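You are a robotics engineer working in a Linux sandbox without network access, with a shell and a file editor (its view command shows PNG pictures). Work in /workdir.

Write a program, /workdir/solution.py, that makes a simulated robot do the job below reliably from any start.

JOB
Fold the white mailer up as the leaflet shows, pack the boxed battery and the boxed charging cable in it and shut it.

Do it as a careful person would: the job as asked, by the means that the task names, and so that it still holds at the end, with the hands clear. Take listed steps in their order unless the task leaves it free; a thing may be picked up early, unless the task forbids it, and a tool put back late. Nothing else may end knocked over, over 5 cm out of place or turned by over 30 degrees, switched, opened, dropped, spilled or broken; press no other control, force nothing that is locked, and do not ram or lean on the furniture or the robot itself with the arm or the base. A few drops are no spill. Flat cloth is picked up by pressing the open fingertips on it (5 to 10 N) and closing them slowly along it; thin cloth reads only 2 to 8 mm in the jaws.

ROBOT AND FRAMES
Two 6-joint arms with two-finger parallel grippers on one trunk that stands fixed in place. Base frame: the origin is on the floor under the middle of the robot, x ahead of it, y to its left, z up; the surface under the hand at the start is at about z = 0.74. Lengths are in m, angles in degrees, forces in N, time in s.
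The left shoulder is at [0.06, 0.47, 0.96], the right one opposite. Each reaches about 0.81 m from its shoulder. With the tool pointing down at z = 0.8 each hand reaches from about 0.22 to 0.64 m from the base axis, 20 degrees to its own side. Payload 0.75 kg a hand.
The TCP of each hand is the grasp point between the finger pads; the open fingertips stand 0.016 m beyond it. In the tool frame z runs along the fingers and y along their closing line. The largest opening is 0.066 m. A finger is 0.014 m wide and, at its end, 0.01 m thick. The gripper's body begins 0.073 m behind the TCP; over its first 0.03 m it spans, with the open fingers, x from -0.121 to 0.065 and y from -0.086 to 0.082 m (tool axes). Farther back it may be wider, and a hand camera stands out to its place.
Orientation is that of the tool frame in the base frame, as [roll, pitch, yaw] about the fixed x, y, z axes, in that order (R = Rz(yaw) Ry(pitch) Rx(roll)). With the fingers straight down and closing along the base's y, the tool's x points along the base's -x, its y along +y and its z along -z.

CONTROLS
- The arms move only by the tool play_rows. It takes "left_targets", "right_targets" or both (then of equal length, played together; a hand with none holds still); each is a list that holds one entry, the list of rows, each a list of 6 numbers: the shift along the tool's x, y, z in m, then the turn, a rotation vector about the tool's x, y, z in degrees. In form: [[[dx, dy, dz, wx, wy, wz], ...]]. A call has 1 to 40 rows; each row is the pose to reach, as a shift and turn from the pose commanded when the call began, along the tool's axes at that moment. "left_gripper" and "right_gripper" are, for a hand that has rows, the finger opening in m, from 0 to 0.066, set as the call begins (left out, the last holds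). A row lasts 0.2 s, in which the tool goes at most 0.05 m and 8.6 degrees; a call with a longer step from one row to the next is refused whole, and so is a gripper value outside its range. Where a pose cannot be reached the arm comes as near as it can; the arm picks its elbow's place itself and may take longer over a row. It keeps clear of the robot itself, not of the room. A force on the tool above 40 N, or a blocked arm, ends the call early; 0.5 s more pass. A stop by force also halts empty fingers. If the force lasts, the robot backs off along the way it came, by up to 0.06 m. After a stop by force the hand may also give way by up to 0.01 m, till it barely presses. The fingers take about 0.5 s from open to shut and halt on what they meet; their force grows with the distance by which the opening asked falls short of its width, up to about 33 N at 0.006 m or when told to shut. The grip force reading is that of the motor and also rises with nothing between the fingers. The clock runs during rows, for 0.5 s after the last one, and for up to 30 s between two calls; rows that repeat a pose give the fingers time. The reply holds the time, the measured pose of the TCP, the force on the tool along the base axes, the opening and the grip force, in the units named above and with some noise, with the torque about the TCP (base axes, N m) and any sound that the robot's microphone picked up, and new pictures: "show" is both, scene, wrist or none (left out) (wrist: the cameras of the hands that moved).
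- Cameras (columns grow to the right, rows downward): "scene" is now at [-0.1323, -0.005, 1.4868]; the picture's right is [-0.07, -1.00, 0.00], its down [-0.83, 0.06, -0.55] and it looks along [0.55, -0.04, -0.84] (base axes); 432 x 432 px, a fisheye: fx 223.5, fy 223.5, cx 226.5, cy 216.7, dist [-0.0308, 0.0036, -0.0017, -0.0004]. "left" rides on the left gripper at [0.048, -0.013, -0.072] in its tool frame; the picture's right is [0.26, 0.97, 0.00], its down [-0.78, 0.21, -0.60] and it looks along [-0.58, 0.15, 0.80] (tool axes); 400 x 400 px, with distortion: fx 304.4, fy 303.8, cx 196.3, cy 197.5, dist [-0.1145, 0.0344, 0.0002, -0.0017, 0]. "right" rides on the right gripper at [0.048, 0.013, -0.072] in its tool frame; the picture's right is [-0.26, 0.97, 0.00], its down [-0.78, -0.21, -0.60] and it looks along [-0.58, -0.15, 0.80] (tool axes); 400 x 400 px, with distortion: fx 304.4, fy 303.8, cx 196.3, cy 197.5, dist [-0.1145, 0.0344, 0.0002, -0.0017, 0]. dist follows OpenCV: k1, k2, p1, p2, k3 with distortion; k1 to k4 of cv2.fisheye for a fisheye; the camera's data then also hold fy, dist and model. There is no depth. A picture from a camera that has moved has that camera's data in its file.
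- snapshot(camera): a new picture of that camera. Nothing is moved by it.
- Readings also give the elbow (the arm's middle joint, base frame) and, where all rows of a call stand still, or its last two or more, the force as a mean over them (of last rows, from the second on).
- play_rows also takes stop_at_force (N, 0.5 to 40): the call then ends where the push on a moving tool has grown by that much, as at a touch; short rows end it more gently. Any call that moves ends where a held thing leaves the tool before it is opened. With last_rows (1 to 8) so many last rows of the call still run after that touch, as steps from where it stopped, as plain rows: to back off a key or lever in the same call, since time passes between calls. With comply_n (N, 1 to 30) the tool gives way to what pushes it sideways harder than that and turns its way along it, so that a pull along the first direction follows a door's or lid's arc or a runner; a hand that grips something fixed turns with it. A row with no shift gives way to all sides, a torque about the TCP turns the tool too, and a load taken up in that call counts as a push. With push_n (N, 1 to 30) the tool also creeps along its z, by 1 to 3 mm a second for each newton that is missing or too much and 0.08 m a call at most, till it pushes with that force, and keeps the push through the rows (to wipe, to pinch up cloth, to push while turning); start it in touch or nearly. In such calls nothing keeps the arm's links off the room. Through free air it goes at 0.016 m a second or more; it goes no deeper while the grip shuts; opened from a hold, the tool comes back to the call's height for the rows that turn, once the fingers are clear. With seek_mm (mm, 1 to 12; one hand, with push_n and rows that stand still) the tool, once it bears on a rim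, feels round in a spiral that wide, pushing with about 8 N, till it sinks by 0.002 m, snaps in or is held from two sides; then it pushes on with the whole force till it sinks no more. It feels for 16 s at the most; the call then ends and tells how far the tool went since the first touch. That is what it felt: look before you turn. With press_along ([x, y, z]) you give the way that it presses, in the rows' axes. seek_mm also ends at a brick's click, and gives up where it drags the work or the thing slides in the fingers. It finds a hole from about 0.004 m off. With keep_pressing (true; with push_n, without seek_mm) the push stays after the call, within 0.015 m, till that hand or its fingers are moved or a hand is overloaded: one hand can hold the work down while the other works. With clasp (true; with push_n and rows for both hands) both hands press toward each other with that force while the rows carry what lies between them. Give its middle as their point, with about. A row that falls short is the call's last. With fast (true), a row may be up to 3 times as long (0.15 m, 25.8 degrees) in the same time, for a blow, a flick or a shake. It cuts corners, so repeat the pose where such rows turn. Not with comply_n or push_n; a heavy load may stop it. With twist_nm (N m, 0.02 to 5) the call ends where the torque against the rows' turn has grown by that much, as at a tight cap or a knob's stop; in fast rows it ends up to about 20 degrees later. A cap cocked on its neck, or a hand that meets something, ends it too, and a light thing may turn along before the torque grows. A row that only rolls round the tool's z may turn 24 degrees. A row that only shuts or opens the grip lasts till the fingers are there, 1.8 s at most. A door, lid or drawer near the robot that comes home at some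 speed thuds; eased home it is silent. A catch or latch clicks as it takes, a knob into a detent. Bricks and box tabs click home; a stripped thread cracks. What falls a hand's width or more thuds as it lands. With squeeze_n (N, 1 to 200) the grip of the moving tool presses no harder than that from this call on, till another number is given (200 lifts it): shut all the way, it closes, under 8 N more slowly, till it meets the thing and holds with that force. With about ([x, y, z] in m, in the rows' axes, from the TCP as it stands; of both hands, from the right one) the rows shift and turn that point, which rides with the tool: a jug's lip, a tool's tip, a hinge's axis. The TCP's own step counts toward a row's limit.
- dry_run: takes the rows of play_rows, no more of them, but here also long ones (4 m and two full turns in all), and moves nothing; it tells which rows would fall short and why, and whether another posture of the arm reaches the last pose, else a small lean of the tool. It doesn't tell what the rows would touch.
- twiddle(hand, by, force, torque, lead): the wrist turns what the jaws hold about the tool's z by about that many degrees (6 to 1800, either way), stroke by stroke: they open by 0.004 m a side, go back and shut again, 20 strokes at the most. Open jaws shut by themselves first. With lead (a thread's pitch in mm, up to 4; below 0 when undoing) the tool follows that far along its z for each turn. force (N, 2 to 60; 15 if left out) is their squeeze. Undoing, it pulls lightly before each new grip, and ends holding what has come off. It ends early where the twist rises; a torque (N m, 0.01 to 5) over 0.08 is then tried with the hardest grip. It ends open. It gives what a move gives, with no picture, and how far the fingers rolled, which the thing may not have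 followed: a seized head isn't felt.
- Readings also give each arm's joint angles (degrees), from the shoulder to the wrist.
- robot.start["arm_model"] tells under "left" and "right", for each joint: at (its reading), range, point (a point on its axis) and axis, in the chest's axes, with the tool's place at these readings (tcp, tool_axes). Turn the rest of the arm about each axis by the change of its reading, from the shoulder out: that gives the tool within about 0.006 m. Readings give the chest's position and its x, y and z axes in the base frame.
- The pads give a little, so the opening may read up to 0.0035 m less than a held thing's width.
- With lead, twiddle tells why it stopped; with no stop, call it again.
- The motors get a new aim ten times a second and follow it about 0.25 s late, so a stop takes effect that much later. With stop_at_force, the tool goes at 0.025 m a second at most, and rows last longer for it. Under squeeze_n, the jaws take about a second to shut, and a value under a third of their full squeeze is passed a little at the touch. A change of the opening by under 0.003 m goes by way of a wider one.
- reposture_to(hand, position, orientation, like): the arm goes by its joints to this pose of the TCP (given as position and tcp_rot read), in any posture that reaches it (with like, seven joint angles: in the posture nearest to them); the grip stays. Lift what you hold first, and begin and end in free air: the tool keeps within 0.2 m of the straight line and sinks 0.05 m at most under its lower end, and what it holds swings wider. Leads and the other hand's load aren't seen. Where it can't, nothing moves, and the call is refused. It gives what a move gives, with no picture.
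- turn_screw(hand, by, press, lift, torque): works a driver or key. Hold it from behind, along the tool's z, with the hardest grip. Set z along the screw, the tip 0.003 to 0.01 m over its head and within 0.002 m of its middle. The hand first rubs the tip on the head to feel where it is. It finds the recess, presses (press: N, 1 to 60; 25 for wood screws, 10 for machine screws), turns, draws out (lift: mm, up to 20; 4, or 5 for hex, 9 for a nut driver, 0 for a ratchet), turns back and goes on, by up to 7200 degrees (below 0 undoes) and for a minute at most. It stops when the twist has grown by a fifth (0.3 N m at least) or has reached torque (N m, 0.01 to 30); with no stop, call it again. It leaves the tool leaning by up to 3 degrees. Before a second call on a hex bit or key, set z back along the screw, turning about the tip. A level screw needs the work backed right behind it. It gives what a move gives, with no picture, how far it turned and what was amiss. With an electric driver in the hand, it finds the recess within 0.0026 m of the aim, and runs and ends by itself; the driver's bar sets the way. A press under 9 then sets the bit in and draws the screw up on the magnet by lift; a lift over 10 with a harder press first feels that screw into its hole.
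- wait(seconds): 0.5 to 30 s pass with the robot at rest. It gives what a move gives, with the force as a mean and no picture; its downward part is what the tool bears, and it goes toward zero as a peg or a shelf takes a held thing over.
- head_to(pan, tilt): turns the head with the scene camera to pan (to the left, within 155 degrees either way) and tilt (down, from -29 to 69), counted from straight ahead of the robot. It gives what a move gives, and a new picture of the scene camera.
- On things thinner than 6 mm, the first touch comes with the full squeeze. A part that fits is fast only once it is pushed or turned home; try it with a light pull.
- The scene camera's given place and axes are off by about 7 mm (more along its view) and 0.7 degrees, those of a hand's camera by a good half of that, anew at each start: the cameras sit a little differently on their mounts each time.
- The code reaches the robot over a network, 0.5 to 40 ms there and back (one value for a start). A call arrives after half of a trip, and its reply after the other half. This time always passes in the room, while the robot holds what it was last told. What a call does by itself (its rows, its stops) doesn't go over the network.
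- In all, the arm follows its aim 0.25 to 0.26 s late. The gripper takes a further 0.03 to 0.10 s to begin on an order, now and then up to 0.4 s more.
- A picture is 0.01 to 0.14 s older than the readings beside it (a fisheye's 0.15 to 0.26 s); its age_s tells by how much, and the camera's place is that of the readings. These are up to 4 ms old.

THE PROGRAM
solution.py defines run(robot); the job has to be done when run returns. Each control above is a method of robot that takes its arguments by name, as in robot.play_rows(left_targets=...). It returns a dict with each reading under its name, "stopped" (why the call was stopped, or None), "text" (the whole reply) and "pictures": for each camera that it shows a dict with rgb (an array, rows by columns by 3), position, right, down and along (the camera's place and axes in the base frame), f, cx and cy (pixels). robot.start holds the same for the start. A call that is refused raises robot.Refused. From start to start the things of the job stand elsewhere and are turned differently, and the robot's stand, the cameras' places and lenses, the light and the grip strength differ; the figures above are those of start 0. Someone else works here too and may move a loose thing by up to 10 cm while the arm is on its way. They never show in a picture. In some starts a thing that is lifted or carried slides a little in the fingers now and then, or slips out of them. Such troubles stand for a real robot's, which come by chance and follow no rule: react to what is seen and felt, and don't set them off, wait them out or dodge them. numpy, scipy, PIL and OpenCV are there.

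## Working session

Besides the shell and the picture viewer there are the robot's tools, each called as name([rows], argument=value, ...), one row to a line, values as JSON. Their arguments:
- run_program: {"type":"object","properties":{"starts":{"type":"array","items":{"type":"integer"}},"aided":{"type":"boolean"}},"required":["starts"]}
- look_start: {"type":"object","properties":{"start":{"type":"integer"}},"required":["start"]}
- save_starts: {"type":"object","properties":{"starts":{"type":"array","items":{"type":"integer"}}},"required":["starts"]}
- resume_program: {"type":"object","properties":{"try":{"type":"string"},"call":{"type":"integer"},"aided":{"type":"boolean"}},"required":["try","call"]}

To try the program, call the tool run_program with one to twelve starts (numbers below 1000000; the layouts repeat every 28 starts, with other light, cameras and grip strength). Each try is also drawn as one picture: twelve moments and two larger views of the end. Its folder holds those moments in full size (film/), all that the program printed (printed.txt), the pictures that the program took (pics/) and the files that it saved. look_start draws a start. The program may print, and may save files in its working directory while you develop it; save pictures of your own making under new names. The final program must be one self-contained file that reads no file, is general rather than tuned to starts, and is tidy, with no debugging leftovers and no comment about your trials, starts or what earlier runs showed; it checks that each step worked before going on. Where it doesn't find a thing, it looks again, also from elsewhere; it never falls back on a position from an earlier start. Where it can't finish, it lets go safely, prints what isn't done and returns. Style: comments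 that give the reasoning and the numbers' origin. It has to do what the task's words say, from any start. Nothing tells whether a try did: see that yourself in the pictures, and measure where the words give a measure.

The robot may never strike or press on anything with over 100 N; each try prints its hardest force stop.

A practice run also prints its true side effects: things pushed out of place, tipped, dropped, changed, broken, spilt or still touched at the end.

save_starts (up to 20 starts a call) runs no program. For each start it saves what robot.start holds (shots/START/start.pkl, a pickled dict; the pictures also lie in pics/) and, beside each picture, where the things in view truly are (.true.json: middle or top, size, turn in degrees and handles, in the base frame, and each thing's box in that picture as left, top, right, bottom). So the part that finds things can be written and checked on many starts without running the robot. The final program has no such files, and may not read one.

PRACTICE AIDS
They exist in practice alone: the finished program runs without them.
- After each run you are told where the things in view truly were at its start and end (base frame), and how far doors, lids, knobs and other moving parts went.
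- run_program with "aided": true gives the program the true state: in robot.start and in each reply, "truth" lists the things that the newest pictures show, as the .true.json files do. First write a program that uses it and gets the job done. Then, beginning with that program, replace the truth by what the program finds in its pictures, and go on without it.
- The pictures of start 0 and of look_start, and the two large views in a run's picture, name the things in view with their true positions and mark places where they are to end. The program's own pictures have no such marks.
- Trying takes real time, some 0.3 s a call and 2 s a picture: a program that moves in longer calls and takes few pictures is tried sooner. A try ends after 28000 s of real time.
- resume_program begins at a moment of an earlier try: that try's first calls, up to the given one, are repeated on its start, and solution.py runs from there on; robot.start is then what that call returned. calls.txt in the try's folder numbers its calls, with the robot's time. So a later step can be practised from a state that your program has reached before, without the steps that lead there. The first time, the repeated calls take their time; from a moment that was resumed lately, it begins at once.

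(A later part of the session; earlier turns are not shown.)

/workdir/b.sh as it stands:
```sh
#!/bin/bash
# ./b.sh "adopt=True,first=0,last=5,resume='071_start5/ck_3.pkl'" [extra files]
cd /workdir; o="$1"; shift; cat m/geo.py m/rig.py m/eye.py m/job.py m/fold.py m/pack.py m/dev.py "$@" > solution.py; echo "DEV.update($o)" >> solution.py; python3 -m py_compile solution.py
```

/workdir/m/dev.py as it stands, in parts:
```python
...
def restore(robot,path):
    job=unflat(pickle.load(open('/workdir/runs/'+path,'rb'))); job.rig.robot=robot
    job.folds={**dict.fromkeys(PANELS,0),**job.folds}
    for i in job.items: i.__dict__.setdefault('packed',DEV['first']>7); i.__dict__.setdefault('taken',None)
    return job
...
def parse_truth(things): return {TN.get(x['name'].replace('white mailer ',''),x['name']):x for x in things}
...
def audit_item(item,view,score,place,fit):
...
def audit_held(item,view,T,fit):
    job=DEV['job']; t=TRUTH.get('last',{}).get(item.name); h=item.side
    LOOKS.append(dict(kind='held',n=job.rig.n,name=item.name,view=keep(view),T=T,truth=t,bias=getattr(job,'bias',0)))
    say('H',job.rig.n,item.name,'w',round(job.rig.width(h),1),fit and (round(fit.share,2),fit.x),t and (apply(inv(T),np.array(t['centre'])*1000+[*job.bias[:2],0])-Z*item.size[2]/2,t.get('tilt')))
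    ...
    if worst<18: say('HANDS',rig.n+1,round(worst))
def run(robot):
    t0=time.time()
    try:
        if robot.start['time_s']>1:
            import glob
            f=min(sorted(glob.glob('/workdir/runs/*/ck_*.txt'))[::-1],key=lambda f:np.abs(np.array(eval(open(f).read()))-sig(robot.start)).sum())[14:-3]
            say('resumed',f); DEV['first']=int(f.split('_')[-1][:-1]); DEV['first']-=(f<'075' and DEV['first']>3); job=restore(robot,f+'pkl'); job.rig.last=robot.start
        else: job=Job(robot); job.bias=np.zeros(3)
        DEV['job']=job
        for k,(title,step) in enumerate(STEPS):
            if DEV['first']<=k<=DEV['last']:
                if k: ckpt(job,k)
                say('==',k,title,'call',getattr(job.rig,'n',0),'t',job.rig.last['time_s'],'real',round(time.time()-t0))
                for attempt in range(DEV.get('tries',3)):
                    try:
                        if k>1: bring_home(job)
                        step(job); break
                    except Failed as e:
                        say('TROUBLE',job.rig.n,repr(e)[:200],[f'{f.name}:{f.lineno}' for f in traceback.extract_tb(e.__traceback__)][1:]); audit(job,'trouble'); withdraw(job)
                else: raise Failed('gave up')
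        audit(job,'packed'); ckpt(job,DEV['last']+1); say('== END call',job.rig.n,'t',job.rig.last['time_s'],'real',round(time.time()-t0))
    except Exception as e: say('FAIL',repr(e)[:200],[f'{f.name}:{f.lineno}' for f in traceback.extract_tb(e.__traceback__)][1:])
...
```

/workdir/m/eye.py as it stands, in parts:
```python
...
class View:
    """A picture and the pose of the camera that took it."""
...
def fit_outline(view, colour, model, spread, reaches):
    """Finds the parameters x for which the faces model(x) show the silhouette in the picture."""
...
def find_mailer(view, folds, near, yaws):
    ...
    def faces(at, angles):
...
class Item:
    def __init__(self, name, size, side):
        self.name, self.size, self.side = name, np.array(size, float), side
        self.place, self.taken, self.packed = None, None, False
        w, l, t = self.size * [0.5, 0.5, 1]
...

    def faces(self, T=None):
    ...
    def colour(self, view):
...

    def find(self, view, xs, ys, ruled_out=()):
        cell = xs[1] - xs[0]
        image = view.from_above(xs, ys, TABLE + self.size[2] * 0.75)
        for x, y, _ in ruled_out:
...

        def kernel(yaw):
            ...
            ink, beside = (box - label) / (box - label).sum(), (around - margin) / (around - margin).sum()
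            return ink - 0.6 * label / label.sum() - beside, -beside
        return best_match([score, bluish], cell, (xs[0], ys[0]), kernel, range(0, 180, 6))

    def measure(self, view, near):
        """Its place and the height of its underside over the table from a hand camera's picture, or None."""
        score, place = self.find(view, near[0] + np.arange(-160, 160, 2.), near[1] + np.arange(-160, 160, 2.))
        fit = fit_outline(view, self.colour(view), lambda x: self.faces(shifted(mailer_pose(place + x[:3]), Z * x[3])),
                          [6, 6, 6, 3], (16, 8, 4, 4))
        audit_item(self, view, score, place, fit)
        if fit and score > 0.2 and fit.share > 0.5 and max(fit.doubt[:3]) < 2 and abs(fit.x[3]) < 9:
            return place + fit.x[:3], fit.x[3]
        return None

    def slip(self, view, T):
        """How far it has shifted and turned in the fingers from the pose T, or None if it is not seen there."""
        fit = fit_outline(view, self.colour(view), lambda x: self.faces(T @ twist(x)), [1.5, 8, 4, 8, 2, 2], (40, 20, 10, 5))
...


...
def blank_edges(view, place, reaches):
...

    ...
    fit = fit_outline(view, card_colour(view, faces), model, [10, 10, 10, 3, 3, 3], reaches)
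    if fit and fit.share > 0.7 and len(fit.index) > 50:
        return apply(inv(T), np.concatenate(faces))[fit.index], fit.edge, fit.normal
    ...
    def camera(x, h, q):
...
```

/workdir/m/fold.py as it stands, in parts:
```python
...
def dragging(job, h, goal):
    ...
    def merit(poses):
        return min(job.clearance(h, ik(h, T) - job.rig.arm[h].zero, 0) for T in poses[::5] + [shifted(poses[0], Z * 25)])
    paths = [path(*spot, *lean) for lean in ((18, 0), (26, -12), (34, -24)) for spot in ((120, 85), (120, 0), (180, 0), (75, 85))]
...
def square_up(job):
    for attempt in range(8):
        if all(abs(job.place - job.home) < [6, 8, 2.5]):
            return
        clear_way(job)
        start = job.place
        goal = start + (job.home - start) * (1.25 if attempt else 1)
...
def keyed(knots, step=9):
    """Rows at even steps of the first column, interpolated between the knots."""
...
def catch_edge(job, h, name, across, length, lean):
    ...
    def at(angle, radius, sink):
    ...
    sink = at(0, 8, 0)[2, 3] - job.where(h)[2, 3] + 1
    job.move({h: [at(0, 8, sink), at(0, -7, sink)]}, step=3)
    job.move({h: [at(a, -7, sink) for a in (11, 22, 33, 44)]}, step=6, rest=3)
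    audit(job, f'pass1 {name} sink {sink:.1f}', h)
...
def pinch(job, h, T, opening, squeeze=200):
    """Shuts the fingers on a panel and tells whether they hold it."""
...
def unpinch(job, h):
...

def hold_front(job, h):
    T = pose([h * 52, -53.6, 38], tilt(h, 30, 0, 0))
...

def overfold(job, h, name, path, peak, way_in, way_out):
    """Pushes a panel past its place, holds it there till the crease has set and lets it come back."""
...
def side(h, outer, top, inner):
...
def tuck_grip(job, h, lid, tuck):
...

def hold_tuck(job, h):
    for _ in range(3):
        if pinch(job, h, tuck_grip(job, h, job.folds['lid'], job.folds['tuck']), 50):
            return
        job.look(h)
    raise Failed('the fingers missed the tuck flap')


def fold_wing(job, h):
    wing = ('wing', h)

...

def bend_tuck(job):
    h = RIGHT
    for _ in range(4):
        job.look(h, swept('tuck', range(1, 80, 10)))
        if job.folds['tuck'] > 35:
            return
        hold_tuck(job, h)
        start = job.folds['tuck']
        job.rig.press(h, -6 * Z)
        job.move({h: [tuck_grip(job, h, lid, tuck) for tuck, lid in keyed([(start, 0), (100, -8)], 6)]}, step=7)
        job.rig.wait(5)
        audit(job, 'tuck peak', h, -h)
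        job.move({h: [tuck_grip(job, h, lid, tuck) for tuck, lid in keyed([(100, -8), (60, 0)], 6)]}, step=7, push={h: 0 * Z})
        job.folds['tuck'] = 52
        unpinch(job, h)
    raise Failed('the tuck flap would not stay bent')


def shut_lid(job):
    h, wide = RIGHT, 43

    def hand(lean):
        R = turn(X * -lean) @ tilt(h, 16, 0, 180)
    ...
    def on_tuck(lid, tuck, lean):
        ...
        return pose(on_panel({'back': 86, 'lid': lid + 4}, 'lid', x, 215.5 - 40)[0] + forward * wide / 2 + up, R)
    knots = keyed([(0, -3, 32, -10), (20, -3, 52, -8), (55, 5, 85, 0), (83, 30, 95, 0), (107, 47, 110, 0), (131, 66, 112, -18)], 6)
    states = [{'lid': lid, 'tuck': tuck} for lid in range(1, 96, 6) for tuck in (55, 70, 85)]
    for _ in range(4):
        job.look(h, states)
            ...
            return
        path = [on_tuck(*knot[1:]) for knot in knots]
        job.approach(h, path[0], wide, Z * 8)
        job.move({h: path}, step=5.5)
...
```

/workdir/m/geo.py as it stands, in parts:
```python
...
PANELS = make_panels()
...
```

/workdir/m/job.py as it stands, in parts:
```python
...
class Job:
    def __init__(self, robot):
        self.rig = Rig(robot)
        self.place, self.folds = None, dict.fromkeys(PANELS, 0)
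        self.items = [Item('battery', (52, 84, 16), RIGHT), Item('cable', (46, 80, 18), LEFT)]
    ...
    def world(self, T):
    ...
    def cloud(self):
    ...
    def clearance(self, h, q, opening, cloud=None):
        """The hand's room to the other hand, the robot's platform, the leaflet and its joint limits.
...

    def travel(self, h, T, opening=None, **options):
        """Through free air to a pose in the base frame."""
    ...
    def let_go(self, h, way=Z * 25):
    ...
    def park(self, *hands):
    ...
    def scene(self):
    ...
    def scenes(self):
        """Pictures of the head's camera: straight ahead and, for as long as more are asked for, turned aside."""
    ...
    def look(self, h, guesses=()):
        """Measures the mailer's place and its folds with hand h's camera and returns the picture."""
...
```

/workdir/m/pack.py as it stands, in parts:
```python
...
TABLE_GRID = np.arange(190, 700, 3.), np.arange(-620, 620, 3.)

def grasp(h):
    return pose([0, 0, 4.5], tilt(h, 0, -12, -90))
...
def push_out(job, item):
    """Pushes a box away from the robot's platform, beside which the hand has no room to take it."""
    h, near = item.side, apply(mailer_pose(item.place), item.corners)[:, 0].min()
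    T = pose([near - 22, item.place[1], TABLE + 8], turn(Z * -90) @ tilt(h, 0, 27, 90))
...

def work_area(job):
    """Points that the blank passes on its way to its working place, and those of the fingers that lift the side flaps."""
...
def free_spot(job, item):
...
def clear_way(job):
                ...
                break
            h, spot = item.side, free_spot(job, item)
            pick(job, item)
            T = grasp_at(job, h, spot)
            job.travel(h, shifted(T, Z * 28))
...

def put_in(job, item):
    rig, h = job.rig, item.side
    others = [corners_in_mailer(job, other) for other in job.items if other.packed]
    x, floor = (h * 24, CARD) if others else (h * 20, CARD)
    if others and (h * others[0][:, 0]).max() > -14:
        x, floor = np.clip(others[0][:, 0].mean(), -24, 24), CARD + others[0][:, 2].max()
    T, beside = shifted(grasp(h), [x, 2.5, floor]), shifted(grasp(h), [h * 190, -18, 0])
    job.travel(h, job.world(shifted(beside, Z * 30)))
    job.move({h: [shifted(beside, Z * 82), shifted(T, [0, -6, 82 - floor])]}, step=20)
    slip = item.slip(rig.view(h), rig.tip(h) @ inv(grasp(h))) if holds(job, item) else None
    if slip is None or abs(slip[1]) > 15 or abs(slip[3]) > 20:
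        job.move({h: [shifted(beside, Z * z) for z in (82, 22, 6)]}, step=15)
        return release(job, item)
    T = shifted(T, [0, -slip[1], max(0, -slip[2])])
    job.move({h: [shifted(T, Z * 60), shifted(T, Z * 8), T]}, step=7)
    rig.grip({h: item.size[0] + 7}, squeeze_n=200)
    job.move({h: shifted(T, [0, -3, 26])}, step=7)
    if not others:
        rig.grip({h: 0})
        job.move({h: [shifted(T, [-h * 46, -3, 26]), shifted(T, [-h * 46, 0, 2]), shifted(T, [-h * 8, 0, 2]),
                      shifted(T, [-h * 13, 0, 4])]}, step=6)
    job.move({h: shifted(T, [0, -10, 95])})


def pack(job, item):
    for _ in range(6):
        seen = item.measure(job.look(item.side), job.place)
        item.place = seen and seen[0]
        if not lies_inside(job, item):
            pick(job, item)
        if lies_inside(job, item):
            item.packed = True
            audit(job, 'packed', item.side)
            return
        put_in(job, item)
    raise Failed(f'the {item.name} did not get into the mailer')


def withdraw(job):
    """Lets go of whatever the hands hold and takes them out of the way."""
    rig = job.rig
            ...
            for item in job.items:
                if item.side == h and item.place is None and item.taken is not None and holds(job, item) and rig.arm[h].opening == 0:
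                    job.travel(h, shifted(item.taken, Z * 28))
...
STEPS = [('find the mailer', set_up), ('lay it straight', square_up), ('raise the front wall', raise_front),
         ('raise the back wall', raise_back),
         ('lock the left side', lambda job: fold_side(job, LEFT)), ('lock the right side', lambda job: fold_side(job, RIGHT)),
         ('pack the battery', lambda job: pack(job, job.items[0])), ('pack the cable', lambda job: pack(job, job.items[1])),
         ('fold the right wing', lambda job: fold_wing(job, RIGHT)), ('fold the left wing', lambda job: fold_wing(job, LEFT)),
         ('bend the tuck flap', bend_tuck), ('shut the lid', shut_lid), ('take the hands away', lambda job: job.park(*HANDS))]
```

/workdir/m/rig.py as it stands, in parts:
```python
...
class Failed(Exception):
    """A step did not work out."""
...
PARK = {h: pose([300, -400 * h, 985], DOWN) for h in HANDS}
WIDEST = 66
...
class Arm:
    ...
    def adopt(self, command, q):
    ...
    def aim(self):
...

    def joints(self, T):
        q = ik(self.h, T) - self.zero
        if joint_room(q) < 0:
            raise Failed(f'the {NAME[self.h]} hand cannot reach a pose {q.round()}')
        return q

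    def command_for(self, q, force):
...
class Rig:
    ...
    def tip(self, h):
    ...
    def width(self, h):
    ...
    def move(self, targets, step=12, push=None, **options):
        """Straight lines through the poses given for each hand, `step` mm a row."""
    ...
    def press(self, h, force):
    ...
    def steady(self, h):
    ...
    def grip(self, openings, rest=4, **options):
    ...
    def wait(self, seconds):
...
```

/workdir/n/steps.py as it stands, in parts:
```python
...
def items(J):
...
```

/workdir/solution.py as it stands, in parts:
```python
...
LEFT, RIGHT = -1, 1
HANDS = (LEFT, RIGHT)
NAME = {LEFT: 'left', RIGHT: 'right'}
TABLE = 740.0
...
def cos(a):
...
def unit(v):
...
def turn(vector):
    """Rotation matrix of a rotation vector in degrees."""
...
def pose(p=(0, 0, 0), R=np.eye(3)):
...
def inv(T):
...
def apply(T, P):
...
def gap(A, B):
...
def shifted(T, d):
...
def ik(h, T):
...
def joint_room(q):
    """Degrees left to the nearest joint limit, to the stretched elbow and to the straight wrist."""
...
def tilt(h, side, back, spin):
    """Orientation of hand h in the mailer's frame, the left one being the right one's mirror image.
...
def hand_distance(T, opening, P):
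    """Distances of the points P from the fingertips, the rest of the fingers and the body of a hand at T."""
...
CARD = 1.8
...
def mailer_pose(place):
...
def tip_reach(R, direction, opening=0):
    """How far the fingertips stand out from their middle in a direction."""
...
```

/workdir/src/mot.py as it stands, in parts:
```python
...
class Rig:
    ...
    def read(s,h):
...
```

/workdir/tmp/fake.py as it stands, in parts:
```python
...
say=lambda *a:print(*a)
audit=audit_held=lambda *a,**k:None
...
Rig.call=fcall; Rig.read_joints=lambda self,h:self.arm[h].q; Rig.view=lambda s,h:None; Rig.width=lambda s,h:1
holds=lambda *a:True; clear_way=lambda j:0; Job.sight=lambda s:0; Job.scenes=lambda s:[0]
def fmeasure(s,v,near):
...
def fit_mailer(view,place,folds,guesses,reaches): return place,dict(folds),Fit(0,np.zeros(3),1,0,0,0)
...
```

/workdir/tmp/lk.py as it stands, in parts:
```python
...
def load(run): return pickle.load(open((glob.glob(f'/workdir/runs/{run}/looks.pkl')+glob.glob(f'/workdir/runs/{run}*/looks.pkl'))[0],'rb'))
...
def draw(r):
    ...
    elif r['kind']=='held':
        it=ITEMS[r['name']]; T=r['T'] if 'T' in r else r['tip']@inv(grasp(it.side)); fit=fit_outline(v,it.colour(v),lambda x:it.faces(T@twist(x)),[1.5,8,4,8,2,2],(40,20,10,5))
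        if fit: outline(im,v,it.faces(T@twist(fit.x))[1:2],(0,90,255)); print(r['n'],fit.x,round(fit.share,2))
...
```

```bash
cd /workdir; cp -r m m_075; python3 - <<'E'
import re
p='m/pack.py'; s=open(p).read()
a=s.index('def grasp(h):'); b=s.index('def work_area(job):')
s=s[:a]+'''GRASP = pose([0, 0, 4.5], tilt(RIGHT, 0, -12, -90))


def grasp_room(job, h, T):
    return min(job.room(h, T, WIDEST), job.room(h, shifted(T, Z * 40), WIDEST, job.cloud()))


def grasp_at(job, h, place):
    """The best pose in which the hand can take a box that lies at this place."""
    def merit(option):
        T, skew = option
        spare = min(job.rig.arm[h].spare(shifted(T, Z * z)) for z in (0, 90))
        return min(grasp_room(job, h, T), 20) + 30 * min(spare - 2, 0) - 0.2 * abs(skew) - gap(T, job.rig.arm[h].aim())[1] / 60
    return max(((mailer_pose(place + [0, 0, way + skew]) @ GRASP, skew) for way in (0, 180) for skew in (0, -10, 10)), key=merit)[0]


def sight_item(job, item, ruled_out=()):
    for view in job.scenes():
        score, place = item.find(view, *TABLE_GRID, ruled_out)
        say('sight', item.name, round(score, 2), place)
        if score > 0.12:
            item.place, item.hand = place, RIGHT if place[1] < job.place[1] else LEFT
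            return
    raise Failed(f'the {item.name} is not to be seen')


def corners_in_mailer(job, item):
    return apply(inv(mailer_pose(job.place)) @ mailer_pose(item.place), item.corners)


def lies_inside(job, item):
    return job.folds['outer', RIGHT] > 80 and item.place is not None and (abs(corners_in_mailer(job, item)[:, :2] - [0, 4]) < [80, 51]).all()


def hover(job, item):
    """Measures a sighted box from above with the hand's camera. Returns the pose in which to take it, or None."""
    h, grasp = item.hand, None
    for height in (90, 62, 125, 62, 62):
        T = shifted(grasp_at(job, h, item.place), Z * height)
        if job.rig.arm[h].spare(T) < 0 or job.room(h, T, WIDEST, job.cloud()) < 3:
            continue
        job.travel(h, T, WIDEST)
        seen = item.measure(job.rig.view(h), item.place)
        grasp = None
        if seen:
            item.place, rise = seen
            grasp = shifted(grasp_at(job, h, item.place), Z * rise)
            if lies_inside(job, item) or np.less(gap(shifted(grasp, Z * 62), T), 8).all():
                break
    return grasp


def push_out(job, item):
    """Pushes a box away from the robot's platform, beside which the hand has no room to take it."""
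    h, near = item.hand, apply(mailer_pose(item.place), item.corners)[:, 0].min()
    T = pose([near - 22, item.place[1], TABLE + 8], turn(Z * -90) @ tilt(h, 0, 27, 90))
    job.travel(h, shifted(T, Z * 40), 36)
    job.rig.move({h: [T, shifted(T, X * 70), shifted(T, [62, 0, 40])]}, step=8)


def draw_off(job, item):
    """Draws a box toward the open table beside the mailer with the fingertips pressed on its top."""
    h, middle = item.hand, apply(mailer_pose(item.place), [0, 0, item.size[2]])
    options = [pose(middle + Z * tip_reach(R, Z), R) for R in (turn(Z * -90) @ tilt(h, 20, back, 0) for back in (0, -25, 15))]
    T = max(options, key=lambda T: min(job.room(h, T, 0, job.cloud()), 10 * job.rig.arm[h].spare(T)))
    job.travel(h, shifted(T, Z * 50), 0)
    job.rig.move({h: [shifted(T, Z * 8), T]}, step=8)
    job.rig.press(h, -4 * Z)
    job.rig.move({h: shifted(T, unit(np.r_[[job.home[0] + 50, -280 * h] - item.place[:2], 0]) * 70)}, step=5)
    job.let_go(h)


def holds(job, item):
    return job.rig.arm[item.hand].opening == 0 and -4 < job.rig.width(item.hand) - item.size[0] < 2


def release(job, item, opening=WIDEST):
    job.rig.grip({item.hand: opening}, squeeze_n=200)
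    job.let_go(item.hand, Z * 45)


def take(job, item, T, opening):
    rig, h = job.rig, item.hand
    job.travel(h, shifted(T, Z * 60), opening)
    rig.move({h: T}, step=8)
    rig.grip({h: 0}, squeeze_n=25)
    say('width', item.name, rig.width(h))
    if holds(job, item):
        item.place, item.taken = None, T
        rig.move({h: shifted(T, Z * (28 if opening == WIDEST else 80))}, step=8)
    if not holds(job, item):
        release(job, item, opening)
    return holds(job, item)


def pick(job, item):
    ruled_out = []
    for _ in range(7):
        job.park(*HANDS)
        sight_item(job, item, ruled_out)
        T = hover(job, item)
        if T is None:
            ruled_out, item.place = [] if ruled_out else [item.place], None
            continue
        if lies_inside(job, item):
            return
        h, walls = item.hand, job.cloud()[job.cloud()[:, 2] > TABLE + 5]
        openings = [w for w in (WIDEST, item.size[0] + 7) if np.min(hand_distance(T, w, walls), initial=9) > 0]
        if item.place[0] < 300 and job.room(h, T, WIDEST) < 20:
            push_out(job, item)
        elif not openings or job.room(h, T, WIDEST) < 0:
            draw_off(job, item)
        elif take(job, item, T, openings[0]):
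            return
    raise Failed(f'the {item.name} could not be picked up')


'''+s[b:]
s=s.replace("h, spot = item.side, free_spot(job, item)\n            pick(job, item)\n","spot = free_spot(job, item)\n            pick(job, item)\n            h = item.hand\n")
a=s.index('def put_in('); b=s.index('def withdraw(')
s=s[:a]+'''def put_in(job, item):
    rig, h = job.rig, item.hand
    others = [corners_in_mailer(job, other)[:, 0] for other in job.items if other.packed]
    x, item.level = h * 20, 0
    if others:
        end = np.sign(others[0].mean())
        x = -27 * end
        if (end * others[0]).min() < 2 or abs(others[0].mean()) < 38:
            x, item.level = np.clip(others[0].mean(), -24, 24), job.items[0].size[2]
    floor = CARD + item.level
    T, beside = shifted(GRASP, [x, 2.5, floor]), shifted(GRASP, [h * 190, -18, 0])
    job.travel(h, job.world(shifted(beside, Z * 30)))
    if not holds(job, item):
        return release(job, item)
    job.move({h: [shifted(beside, Z * 82), shifted(T, [0, -6, 82 - floor])]}, step=20)
    slip = item.slip(rig.view(h), rig.tip(h) @ inv(GRASP)) if holds(job, item) else None
    if slip is None or abs(slip[1]) > 15 or abs(slip[3]) > 20:
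        job.move({h: [shifted(beside, Z * z) for z in ((82, 22, 4) if holds(job, item) else (82,))]}, step=15)
        return release(job, item)
    T = shifted(T, [0, -slip[1], max(0, -slip[2])])
    job.move({h: [shifted(T, Z * 60), shifted(T, Z * 8), T]}, step=7)
    rig.grip({h: item.size[0] + 7}, squeeze_n=200)
    job.move({h: shifted(T, [0, -3, 26])}, step=7)
    if not others:
        rig.grip({h: 0})
        job.move({h: [shifted(T, [-h * 46, -3, 26]), shifted(T, [-h * 46, 0, 2]), shifted(T, [-h * 8, 0, 2]),
                      shifted(T, [-h * 13, 0, 4])]}, step=6)
    job.move({h: shifted(T, [0, -10, 95])})


def pack(job, item):
    for _ in range(6):
        seen = item.measure(job.look(item.hand), job.place)
        item.place = seen and seen[0]
        if not lies_inside(job, item):
            pick(job, item)
        if lies_inside(job, item):
            item.packed = True
            audit(job, 'packed', item.hand)
            return
        put_in(job, item)
    raise Failed(f'the {item.name} did not get into the mailer')


'''+s[b:]
s=s.replace("if item.side == h and item.place is None and item.taken is not None and holds(job, item) and rig.arm[h].opening == 0:","if item.hand == h and item.place is None and item.taken is not None and holds(job, item):")
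s=s.replace('item.side','item.hand')
open(p,'w').write(s)

p='m/eye.py'; s=open(p).read()
s=s.replace("def __init__(self, name, size, side):\n        self.name, self.size, self.side = name, np.array(size, float), side\n        self.place, self.taken, self.packed = None, None, False",
 "def __init__(self, name, size, hand):\n        self.name, self.size, self.hand = name, np.array(size, float), hand\n        self.place, self.level, self.taken, self.packed = None, 0, None, False")
a=s.index('    def measure(self'); b=s.index('    def slip(self')
s=s[:a]+'''    def measure(self, view, near):
        """Its place and the height of its underside over the table from a hand camera's picture, or None."""
        for level in sorted({self.level, 0}, reverse=True):
            score, place = self.find(view, near[0] + np.arange(-160, 160, 2.), near[1] + np.arange(-160, 160, 2.), level=level)
            fit = fit_outline(view, self.colour(view), lambda x: self.faces(shifted(mailer_pose(place + x[:3]), Z * (level + x[3]))),
                              [6, 6, 6, 3], (16, 8, 4, 4))
            audit_item(self, view, score, place, fit)
            if fit and score > 0.2 and fit.share > 0.5 and max(fit.doubt[:3]) < 2 and abs(fit.x[3]) < 9:
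                return place + fit.x[:3], level + fit.x[3]
        return None

'''+s[b:]
s=s.replace("def find(self, view, xs, ys, ruled_out=()):","def find(self, view, xs, ys, ruled_out=(), level=0):").replace("TABLE + self.size[2] * 0.75","TABLE + level + self.size[2] * 0.75")
s=s.replace("if fit and fit.share > 0.7 and len(fit.index) > 50:","if fit and fit.share > 0.65 and len(fit.index) > 40:")
open(p,'w').write(s)

p='m/rig.py'; s=open(p).read()
s=s.replace('''    def joints(self, T):
        q = ik(self.h, T) - self.zero
        if joint_room(q) < 0:
            raise Failed(f'the {NAME[self.h]} hand cannot reach a pose {q.round()}')
        return q
''','''    def spare(self, T):
        return joint_room(ik(self.h, T) - self.zero)

    def joints(self, T):
        if self.spare(T) < 0:
            say('unreachable', ik(self.h, T), T[:3, 3])
            raise Failed(f'the {NAME[self.h]} hand cannot reach a pose')
        return ik(self.h, T) - self.zero
''')
open(p,'w').write(s)

p='m/job.py'; s=open(p).read()
s=s.replace('''    def travel(self''','''    def room(self, h, T, opening, cloud=None):
        return self.clearance(h, ik(h, T) - self.rig.arm[h].zero, opening, cloud)

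    def travel(self''')
open(p,'w').write(s)

p='m/fold.py'; s=open(p).read()
s=s.replace("min(job.clearance(h, ik(h, T) - job.rig.arm[h].zero, 0) for T in","min(job.room(h, T, 0) for T in")
a=s.index('def hold_front('); b=s.index('def overfold(')
s=s[:a]+'''def front_grip(h, lean=30):
    return pose([h * 52, -53.6, 38], tilt(h, lean, 0, 0))


def hold_front(job, h, lean=30):
    T = front_grip(h, lean)
    for _ in range(3):
        if pinch(job, h, shifted(T, -Y * 46 * cos(job.folds['front'])), 30):
            job.move({h: T}, step=2)
            job.rig.steady(h)
            job.folds['front'] = 89
            return
        job.look(h)
    raise Failed('the fingers missed the front wall')


def bring_home(job):
    """Puts the mailer back in its working place if it has been moved."""
    def merit(option):
        return min(job.room(option[0], mailer_pose(place) @ front_grip(*option), 30) for place in (job.place, job.home))
    if all(abs(job.place - job.home) < [15, 18, 7]) or job.folds['lid'] > 30:
        return
    if job.folds['front'] < 60:
        return square_up(job)
    clear_way(job)
    h, lean = max(((h, lean) for h in HANDS for lean in (30, 12)), key=merit)
    hold_front(job, h, lean)
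    job.rig.move({h: [mailer_pose(place) @ job.aim(h) for place in np.linspace(job.place, job.home, 6)]}, step=5)
    job.place = job.home
    unpinch(job, h)
    job.park(h)


'''+s[b:]
a=s.index('def hold_tuck('); b=s.index('def fold_wing(')
s=s[:a]+'''def hold_tuck(job, h):
    for tuck in (job.folds['tuck'], 28, 55):
        if pinch(job, h, tuck_grip(job, h, job.folds['lid'], tuck), 50):
            job.folds['tuck'] = tuck
            return
        job.look(h)
    raise Failed('the fingers missed the tuck flap')


'''+s[b:]
a=s.index('def bend_tuck('); b=s.index('def shut_lid(')
s=s[:a]+'''def bend_tuck(job):
    h = RIGHT

    def path(*knots):
        return [tuck_grip(job, h, lid, tuck) for tuck, lid in keyed(knots, 6)]
    for _ in range(3):
        job.look(h)
        hold_tuck(job, h)
        job.rig.press(h, -6 * Z)
        job.move({h: path((job.folds['tuck'], 0), (100, -8))}, step=7)
        job.rig.wait(5)
        audit(job, f'tuck peak w{job.rig.width(h):.1f}', h, -h)
        held = job.rig.width(h) > 0.4
        job.move({h: path((100, -8), (60, 0))}, step=7, push={h: 0 * Z})
        job.folds['tuck'] = 55
        unpinch(job, h)
        if held:
            return
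    raise Failed('the tuck flap slid out of the fingers')


'''+s[b:]
s=s.replace('''    knots = keyed([(0, -3, 32, -10), (20, -3, 52, -8), (55, 5, 85, 0), (83, 30, 95, 0), (107, 47, 110, 0), (131, 66, 112, -18)], 6)
    states = [{'lid': lid, 'tuck': tuck} for lid in range(1, 96, 6) for tuck in (55, 70, 85)]
''','''    knots = np.array([(0, -3, 32, -10), (20, -3, 52, -8), (55, 5, 85, 0), (83, 30, 95, 0), (107, 47, 110, 0), (131, 66, 112, -18)])
    states = [{'lid': lid, 'tuck': tuck} for lid in range(1, 96, 6) for tuck in (55, 70, 85)]
''').replace('''        path = [on_tuck(*knot[1:]) for knot in knots]
''','''        start = job.folds['lid'] - 3 if job.folds['lid'] > 12 else -3
        path = [on_tuck(max(lid, start), tuck, lean) for _, lid, tuck, lean in keyed(knots, 6)]
''')
open(p,'w').write(s)

p='m/dev.py'; s=open(p).read()
s=s.replace("h=item.side","h=item.hand").replace("i.__dict__.setdefault('taken',None)","i.__dict__.setdefault('taken',None); i.__dict__.setdefault('level',0); i.__dict__.setdefault('hand',i.__dict__.get('side'))")
open(p,'w').write(s)
E
sed -i 's/s\.side/s.hand/g' tmp/fake.py tmp/fake2.py; sed -i 's/grasp(it.side)/GRASP/' tmp/lk.py; sed -i 's/holds=lambda \*a:True;/holds=lambda j,i:j.rig.arm[i.hand].opening==0;/' tmp/fake.py
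./b.sh ""; export OMP_NUM_THREADS=1; python3 - <<'E'
exec(open('/workdir/solution.py').read())
print(abs(tilt(1,0,-12,-90)-tilt(-1,0,-12,-90)).max())
import pickle,json,glob
for s in range(20):
    st=pickle.load(open(f'/workdir/shots/{s}/start.pkl','rb')); t=json.load(open(glob.glob(f'/workdir/shots/{s}/pics/*scene.true.json')[0]))['things']
    print(np.round(st['chest position'],3),[x['foot_top_z'][0] for x in t if x['name']=='white mailer'],end='; ')
E
python3 tmp/fake.py "[((297,68,-91),(345,0,-90),((538,-212,123),(521,329,27))),((350,7,-124),(355,0,-90),((399,-312,23),(253,338,-25))),((333,-18,-74),(370,0,-90),((557,-361,66),(316,289,64)))]" | grep -vE "^(sight|width)"; python3 tmp/fake2.py
```

```text
2.4492935982947064e-16
[ 0.   -0.    0.96] [0.74]; [-0.   -0.    0.96] [0.74]; [ 0.   -0.    0.96] [0.74]; [ 0.   -0.    0.96] [0.74]; [-0.   -0.    0.96] [0.74]; [ 0.   -0.    0.96] [0.74]; [ 0.   -0.    0.96] [0.74]; [-0.    0.    0.96] [0.74]; [-0.    0.    0.96] [0.74]; [-0.   -0.    0.96] [0.74]; [0.   0.   0.96] [0.74]; [ 0.   -0.    0.96] [0.74]; [0.   0.   0.96] [0.74]; [0.   0.   0.96] [0.74]; [-0.    0.    0.96] [0.74]; [0.   0.   0.96] [0.74]; [0.   0.   0.96] [0.74]; [ 0.   -0.    0.96] [0.74]; [-0.    0.    0.96] [0.74]; [-0.   -0.    0.96] [0.74]; (297, 68, -91) (345, 0, -90) ok 285 43.1 s
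(350, 7, -124) (355, 0, -90) FAIL pack the cable Failed('the cable could not be picked up') ['<lambda>:1584', 'pack:1547', 'pick:1463']
(333, -18, -74) (370, 0, -90) ok 284 26.5 s
(60, 50, 10) ok 25
(60, 50, 10) ok 25
(-40, -80, -15) ok 25
(-40, -80, -15) ok 25
(90, 0, 0) ok 25
(90, 0, 0) ok 25
(0, 100, 0) ok 25
(0, 100, 0) ok 25
```

```bash
cd /workdir; export OMP_NUM_THREADS=1; cat > tmp/cov.py <<'E'
exec(open('/workdir/tmp/fake.py').read().split("for place,home,its")[0])
job=Job(R); job.home=np.array((355,0,-90.)); job.place=job.home+0; job.folds.update({'front':86,'back':87,**side(1,90,90,90),**side(-1,90,90,90),**{(n+' ear',h):90 for n in('front','back') for h in HANDS}})
for h in HANDS: job.rig.arm[h].q=ik(h,PARK[h]); job.rig.arm[h].adopt(PARK[h],ik(h,PARK[h]))
h=RIGHT; it=job.items[0]; cl=job.cloud(); job.cloud=lambda:cl
for x in range(240,640,35):
    row=''
    for y in range(-130,-600,-65):
        c=''
        for yaw in range(0,180,30):
            it.place=np.array([x,y,yaw],float); T=grasp_at(job,h,it.place)
            hov=[z for z in (90,62,125) if job.rig.arm[h].spare(shifted(T,Z*z))>=0 and job.room(h,shifted(T,Z*z),WIDEST,cl)>=3]
            walls=cl[cl[:,2]>745]; op=[w for w in (WIDEST,59) if np.min(hand_distance(T,w,walls))>0]; r=job.room(h,T,WIDEST)
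            c+='X' if not hov else 'p' if x<300 and r<20 else 'd' if not op or r<0 else 'u' if job.rig.arm[h].spare(T)<0 else 'h' if job.room(h,shifted(T,Z*40),WIDEST,cl)<0 else '.'
        row+=c+' '
    print(x,row)
E
python3 tmp/cov.py; python3 tmp/evi.py
```

```text
240 pppppp pppppp pppppp pppppp pppppp pppppp pppppp pppppp 
275 ppdd.. p..... p..... p..... p..... p..... p..... p..... 
310 ..ddd. ...... ...... ...... ...... ...... ...... ...... 
345 .dddd. ...... ...... ...... ...... ...... ...... ...... 
380 XXXddd ...... ...... ...... ...... ...... ...... ...... 
415 dddXXd ...h.. ...... ...... ...... ...... ...... ...... 
450 XdddXX ....h. ...... ...... ...... ...... ...... ...... 
485 .....h ...... ...... ...... ...... ...... ...... ...... 
520 ...d.. ...... ...... ...... ...... ...... ...... ...... 
555 ...d.. ...... ...... ...... ...... ...... ...... ...... 
590 dXX..d dd...d dd...d dd...d dd...d dd...d dd...d dd...d 
625 XXXXXX XXdddX XXdddX XXdddX XXdddX XXdddX XXdddX XXdddX 
072_start5:226 battery 931 0.48 0.89 [-4.8  1.5 -0.5] [0.2 0.2 0.3 0.6] 
072_start5:228 battery 881 0.52 1.0 [-4.7  1.5 -0.5] [0.1 0.1 0.2 0.3] 
072_start5:259 cable 926 0.49 0.99 [ 4.8 -0.7 -1. ] [0.2 0.2 0.3 0.7] 
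072_start5:263 cable 888 0.53 1.0 [ 5.4 -0.4 -1. ] [0.1 0.1 0.3 0.4] 
075_start0:354 battery 1017 0.49 0.59 [2.7 1.9 0.1] [0.6 1.1 0.8 1.7] 
075_start1:332 battery 1013 0.41 0.65 [-0.3  0.3  0.4] [0.5 1.  0.8 1.6] 
075_start10:329 battery 1014 0.53 0.64 [1.4 0.4 1.2] [0.6 1.  0.8 1.6] 
075_start10:340 cable 929 0.24 0.55 [-3.  -0.2  1. ] [0.3 0.2 0.5 1. ] 
075_start10:360 cable 929 0.24 0.58 [-2.9 -0.4  1. ] [0.3 0.3 0.6 1.5] 
075_start10:382 cable 900 0.26 0.54 [-3.2 -0.5  0.9] [0.3 0.3 0.6 1.1] 
075_start11:358 battery 1014 0.49 0.59 [ 0.9  1.9 -0.2] [0.7 1.1 0.8 1.7] 
075_start11:369 cable 931 0.43 0.97 [ 5.3 -0.6 -0.4] [0.1 0.2 0.3 0.7] 
075_start11:385 cable 932 0.43 0.95 [ 5.6 -0.8 -0.4] [0.1 0.2 0.3 0.7] 
075_start11:401 cable 932 0.42 0.98 [ 5.4 -0.5 -0.4] [0.1 0.2 0.3 0.7] 
075_start12:398 battery 924 0.46 0.99 [-11.  -22.5  -0.6] [0.2 0.1 0.3 0.6] 
075_start12:411 battery 925 0.46 1.0 [-11.1 -22.6  -0.7] [0.2 0.1 0.3 0.6] 
075_start12:424 battery 927 0.46 0.99 [-10.8 -22.4  -0.6] [0.2 0.1 0.3 0.6] 
075_start13:388 cable 1012 0.32 0.84 [ 2.3 -5.   0.5] [0.6 1.2 0.8 1.7] REJECTED
075_start2:343 battery 1017 0.4 0.59 [ 1.  -3.  -0.1] [0.6 1.1 0.9 1.7] 
075_start3:330 battery 924 0.52 1.0 [4.7 0.3 0.3] [0.2 0.2 0.3 0.6] 
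075_start3:348 battery 1008 0.43 0.65 [ 1.8 -0.8  0.3] [0.5 1.  0.7 1.5] 
075_start7:345 cable 934 0.32 0.81 [-5.5  2.   1.1] [0.2 0.2 0.4 0.8] 
075_start7:365 cable 935 0.32 0.82 [-5.4  2.2  1.2] [0.2 0.2 0.4 0.8] 
075_start7:385 cable 934 0.34 0.79 [-5.7  1.9  1.1] [0.2 0.2 0.5 0.8] 
('cable', 'near') 51 min score, share [0.24, 0.54] median [0.48, 0.96, 2.46, 0.81, 0.28]
('battery', 'near') 42 min score, share [0.36, 0.8] median [0.52, 0.99, 1.88, 1.35, 0.51]
('battery', 'held') 11 min score, share [1.0, 0.53] median [1.0, 0.98, 0.2, 0.92, 0.28]
('cable', 'held') 9 min score, share [1.0, 0.76] median [1.0, 0.99, 0.38, 0.52, 0.59]
('battery', 'far') 9 min score, share [0.38, 0.59] median [0.47, 0.65, 1.36, 1.61, 0.3]
('cable', 'far') 6 min score, share [0.32, 0.84] median [0.5, 0.95, 1.48, 1.09, 0.43]
battery best [0.42, 0.44, 0.46, 0.53] second [0.27, 0.29, 0.29]
cable best [0.17, 0.19, 0.19, 0.29] second [0.12, 0.15, 0.17]
```

```bash
cd /workdir; export OMP_NUM_THREADS=1; python3 tmp/lk.py 075_start10:340,382,388 075_start7:345 075_start13:388 075_start0:354
```

```text
340 [ 1.5  0.4 -2.   0.9] 0.55
382 [ 2.5  0.3 -2.   0.4] 0.55
388 [-0.2  1.4  1.9 -0.6 -0.3 -0.7] 0.82
345 [ 1.2  0.5 -2.9  0.5] 0.79
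388 [-8.   2.1  7.5 10.4] 0.85
354 [-2.3 -3.   0.1  0.2] 0.59
```

View /workdir/tmp/a.png

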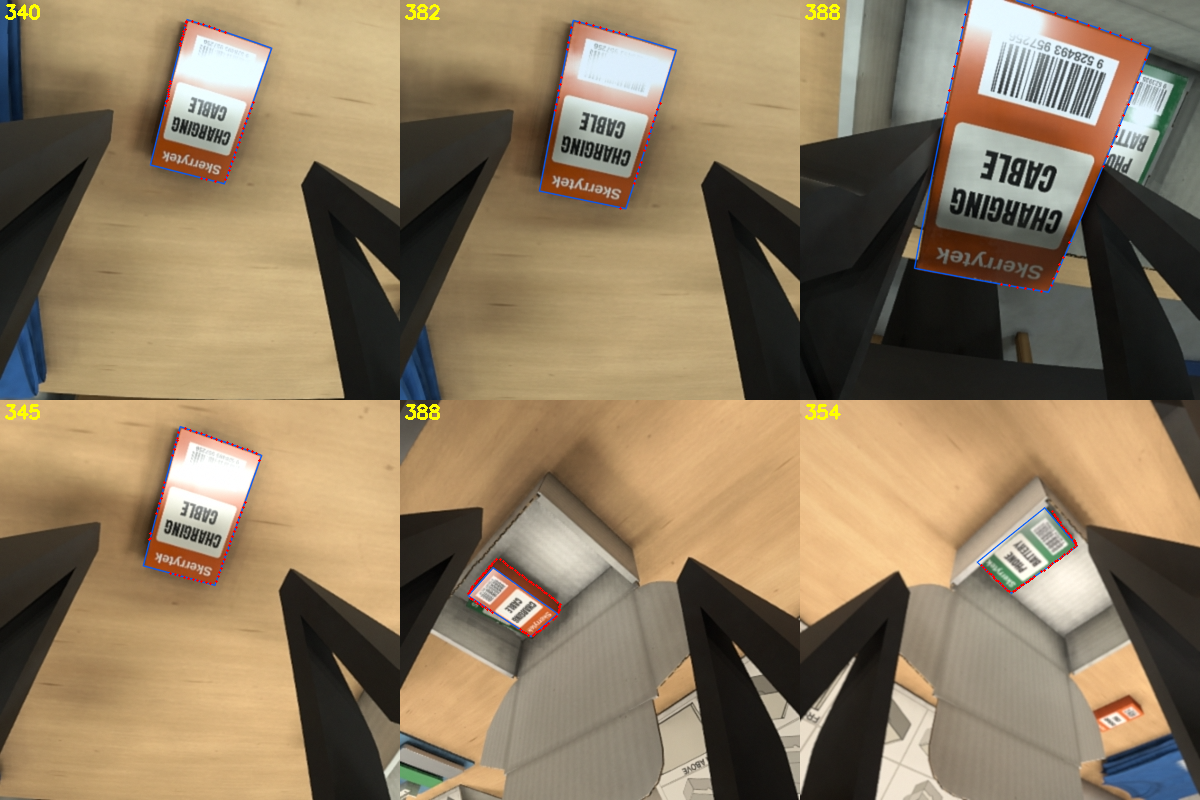

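```bash
cd /workdir; export OMP_NUM_THREADS=1; python3 - <<'E'
p='m/eye.py'; s=open(p).read()
s=s.replace("return ink - 0.6 * label / label.sum() - beside, -beside","return ink - (0.6 if view.fisheye else 1) * label / label.sum() - beside, -beside")
s=s.replace("if fit and score > 0.2 and fit.share > 0.5 and","if fit and score > 0.15 and fit.share > 0.45 and")
open(p,'w').write(s)
p='m/pack.py'; s=open(p).read()
s=s.replace('''    for height in (90, 62, 125, 62, 62):
        T = shifted(grasp_at(job, h, item.place), Z * height)
''','''    for aside, height in ((0, 90), (0, 62), (55, 125), (0, 62), (0, 62)):
        T = shifted(grasp_at(job, h, item.place), [0, -h * aside, height])
''').replace("ruled_out, item.place = [] if ruled_out else [item.place], None","ruled_out, item.place = ruled_out + [item.place] if len(ruled_out) < 2 else [], None")
a=s.index('def pack('); b=s.index('def withdraw(')
s=s[:a]+'''def seen_inside(job, item):
    for h in (item.hand, -item.hand):
        job.park(-h)
        seen = item.measure(job.look(h), job.place)
        item.place = seen and seen[0]
        if seen or item.taken is None:
            break
    return lies_inside(job, item)


def pack(job, item):
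    for _ in range(6):
        if not seen_inside(job, item):
            pick(job, item)
        if lies_inside(job, item):
            item.packed = True
            audit(job, 'packed', item.hand)
            return
        put_in(job, item)
    raise Failed(f'the {item.name} did not get into the mailer')


'''+s[b:]
open(p,'w').write(s)
E
./b.sh ""; python3 tmp/evi.py | tail -9; python3 tmp/cov.py
```

```text
075_start7:385 cable 934 0.34 0.79 [-5.7  1.9  1.1] [0.2 0.2 0.5 0.8] 
('cable', 'near') 51 min score, share [0.24, 0.54] median [0.46, 0.96, 2.46, 0.81, 0.28]
('battery', 'near') 42 min score, share [0.34, 0.8] median [0.49, 0.99, 1.88, 1.35, 0.51]
('battery', 'held') 11 min score, share [1.0, 0.53] median [1.0, 0.98, 0.2, 0.92, 0.28]
('cable', 'held') 9 min score, share [1.0, 0.76] median [1.0, 0.99, 0.38, 0.52, 0.59]
('battery', 'far') 9 min score, share [0.3, 0.59] median [0.42, 0.65, 1.36, 1.61, 0.3]
('cable', 'far') 6 min score, share [0.28, 0.84] median [0.49, 0.96, 1.52, 1.09, 0.44]
battery best [0.42, 0.44, 0.46, 0.53] second [0.27, 0.29, 0.29]
cable best [0.17, 0.19, 0.19, 0.29] second [0.12, 0.15, 0.17]
240 pppppp pppppp pppppp pppppp pppppp pppppp pppppp pppppp 
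275 ppdd.. p..... p..... p..... p..... p..... p..... p..... 
310 ..ddd. ...... ...... ...... ...... ...... ...... ...... 
345 .dddd. ...... ...... ...... ...... ...... ...... ...... 
380 XXXddd ...... ...... ...... ...... ...... ...... ...... 
415 dddXXd ...h.. ...... ...... ...... ...... ...... ...... 
450 XdddXX ....h. ...... ...... ...... ...... ...... ...... 
485 .....h ...... ...... ...... ...... ...... ...... ...... 
520 ...d.. ...... ...... ...... ...... ...... ...... ...... 
555 ...d.. ...... ...... ...... ...... ...... ...... ...... 
590 dXX..d dd...d dd...d dd...d dd...d dd...d dd...d dd...d 
625 XXXXXX XXdddX XXdddX XXdddX XXdddX XXdddX XXdddX XXdddX 
```

```bash
cd /workdir; export OMP_NUM_THREADS=1; python3 - <<'E'
p='m/pack.py'; s=open(p).read()
a=s.index('def withdraw(')
main=s[a:]; s=s[:a].rstrip()+'\n'; open(p,'w').write(s)
main='\n\n# ---------------------------------------------------------------- the whole job\n'+main+'''

def carry_out(job, title, step):
    for attempt in range(3):
        try:
            if job.home is not None:
                if attempt and job.folds['outer', RIGHT] < 80:
                    clear_way(job)
                bring_home(job)
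            step(job)
            return True
        except Failed as trouble:
            print(f'Trying to {title}: {trouble}.')
            note_trouble(job, trouble)
            withdraw(job)
    return False


def run(robot):
    job = Job(robot)
    for done, (title, step) in enumerate(STEPS):
        if not carry_out(job, title, step):
            print('Not done: ' + ', '.join(title for title, _ in STEPS[done:]) + '.')
            return
    print('The mailer is folded, packed and shut.')
'''
open('m/main.py','w').write(main)
p='m/job.py'; s=open(p).read()
s=s.replace("self.place, self.folds = None, dict.fromkeys(PANELS, 0)","self.place, self.home, self.folds = None, None, dict.fromkeys(PANELS, 0)")
open(p,'w').write(s)
p='m/fold.py'; s=open(p).read()
s=s.replace('''    for attempt in range(8):
        if all(abs(job.place - job.home) < [6, 8, 2.5]):
            return
        clear_way(job)
''','''    for attempt in range(8):
        clear_way(job)
        if all(abs(job.place - job.home) < [6, 8, 2.5]):
            return
''').replace('''    job.move({h: [at(0, 8, sink), at(0, -7, sink)]}, step=3)
''','''    if sink < -6:
        raise Failed('something lies under the finger')
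    job.move({h: [at(0, 8, sink), at(0, -7, sink)]}, step=3)
''')
open(p,'w').write(s)
p='m/dev.py'; s=open(p).read()
a=s.index("                for attempt in range(DEV.get('tries',3)):"); b=s.index("        audit(job,'packed'); ckpt")
s=s[:a]+"                if not carry_out(job,title,step): raise Failed('gave up')\n"+s[b:]
s=s.replace("def run(robot):","def note_trouble(job,e): say('TROUBLE',job.rig.n,repr(e)[:160],[f'{f.name}:{f.lineno}' for f in traceback.extract_tb(e.__traceback__)][1:]); audit(job,'trouble')\ndef run(robot):")
open(p,'w').write(s)
E
sed -i 's#m/pack.py m/dev.py#m/pack.py m/main.py m/dev.py#' b.sh; ./b.sh ""; grep -h "pass1" runs/07[45]*/out.txt | grep -oE "sink [-0-9.]+" | awk '{print $2}' | sort -n | sed -n '1,3p;$p'; python3 tmp/fake.py "[((297,68,-91),(345,0,-90),((538,-212,123),(521,329,27)))]" | grep -vE "^(sight|width)"; cat > tmp/evs.py <<'E'
# scene sighting of the flat mailer on the 20 saved starts
exec(open('/workdir/tmp/lk.py').read().split("if __name__")[0])
import json
for s in range(20):
    st=pickle.load(open(f'/workdir/shots/{s}/start.pkl','rb')); v=View(st['pictures']['scene']); folds=dict.fromkeys(PANELS,0)
    t=parse_truth(json.load(open(glob.glob(f'/workdir/shots/{s}/pics/*scene.true.json')[0]))['things'])['floor']
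    sc,p=find_mailer(v,folds,(350,0),range(-180,180,3)); f=fit_mailer(v,p,folds,[],(5,3,2))
    print(s,round(float(sc),2),f and (round(float(f[2].share),2),f[0]-np.r_[np.array(t['centre'][:2])*1000,t['yaw']]),end='; ')
E
python3 tmp/evs.py | sed 's/array//g'
```

```text
0.3
0.4
0.4
3.8
(297, 68, -91) (345, 0, -90) ok 285 39.3 s
0 0.78 (0.84, ([14.7,  6.1,  0.2])); 1 0.62 (0.64, ([11.7,  2. , -0.7])); 2 0.82 (0.89, ([-2.2, -1.4,  0.5])); 3 0.8 (0.85, ([ 8.8,  0.2, -0.5])); 4 0.66 (0.7, ([10.4,  9.4, -1.2])); 5 0.71 (0.77, ([-6.9,  0.6, -0.2])); 6 0.76 (0.84, ([ 1.3, -0.4, -0.5])); 7 0.84 (0.88, ([14. , 15.9, -0.6])); 8 0.75 (0.73, ([ 6.3, 12.2, -1.2])); 9 0.78 (0.82, ([-6.6, 10.2,  0.8])); 10 0.88 (0.98, ([-10.6,  10. ,   0.5])); 11 0.76 (0.93, ([10.8,  4.7,  1. ])); 12 0.69 (0.76, ([ 5.3, 18.3, -1.1])); 13 0.81 (0.79, ([ 5.6,  1.1, -0.3])); 14 0.78 (0.81, ([ 7.7, 13.2,  0.1])); 15 0.8 (0.96, ([ 8.4,  2.2, -0.9])); 16 0.7 (0.76, ([-8.4,  9.7, -0.2])); 17 0.81 (0.98, ([-6.6,  5.2,  0.6])); 18 0.84 (0.89, ([18.4, 10.4,  0.1])); 19 0.77 (0.84, ([11.4, 15.5,  0.9])); 
```

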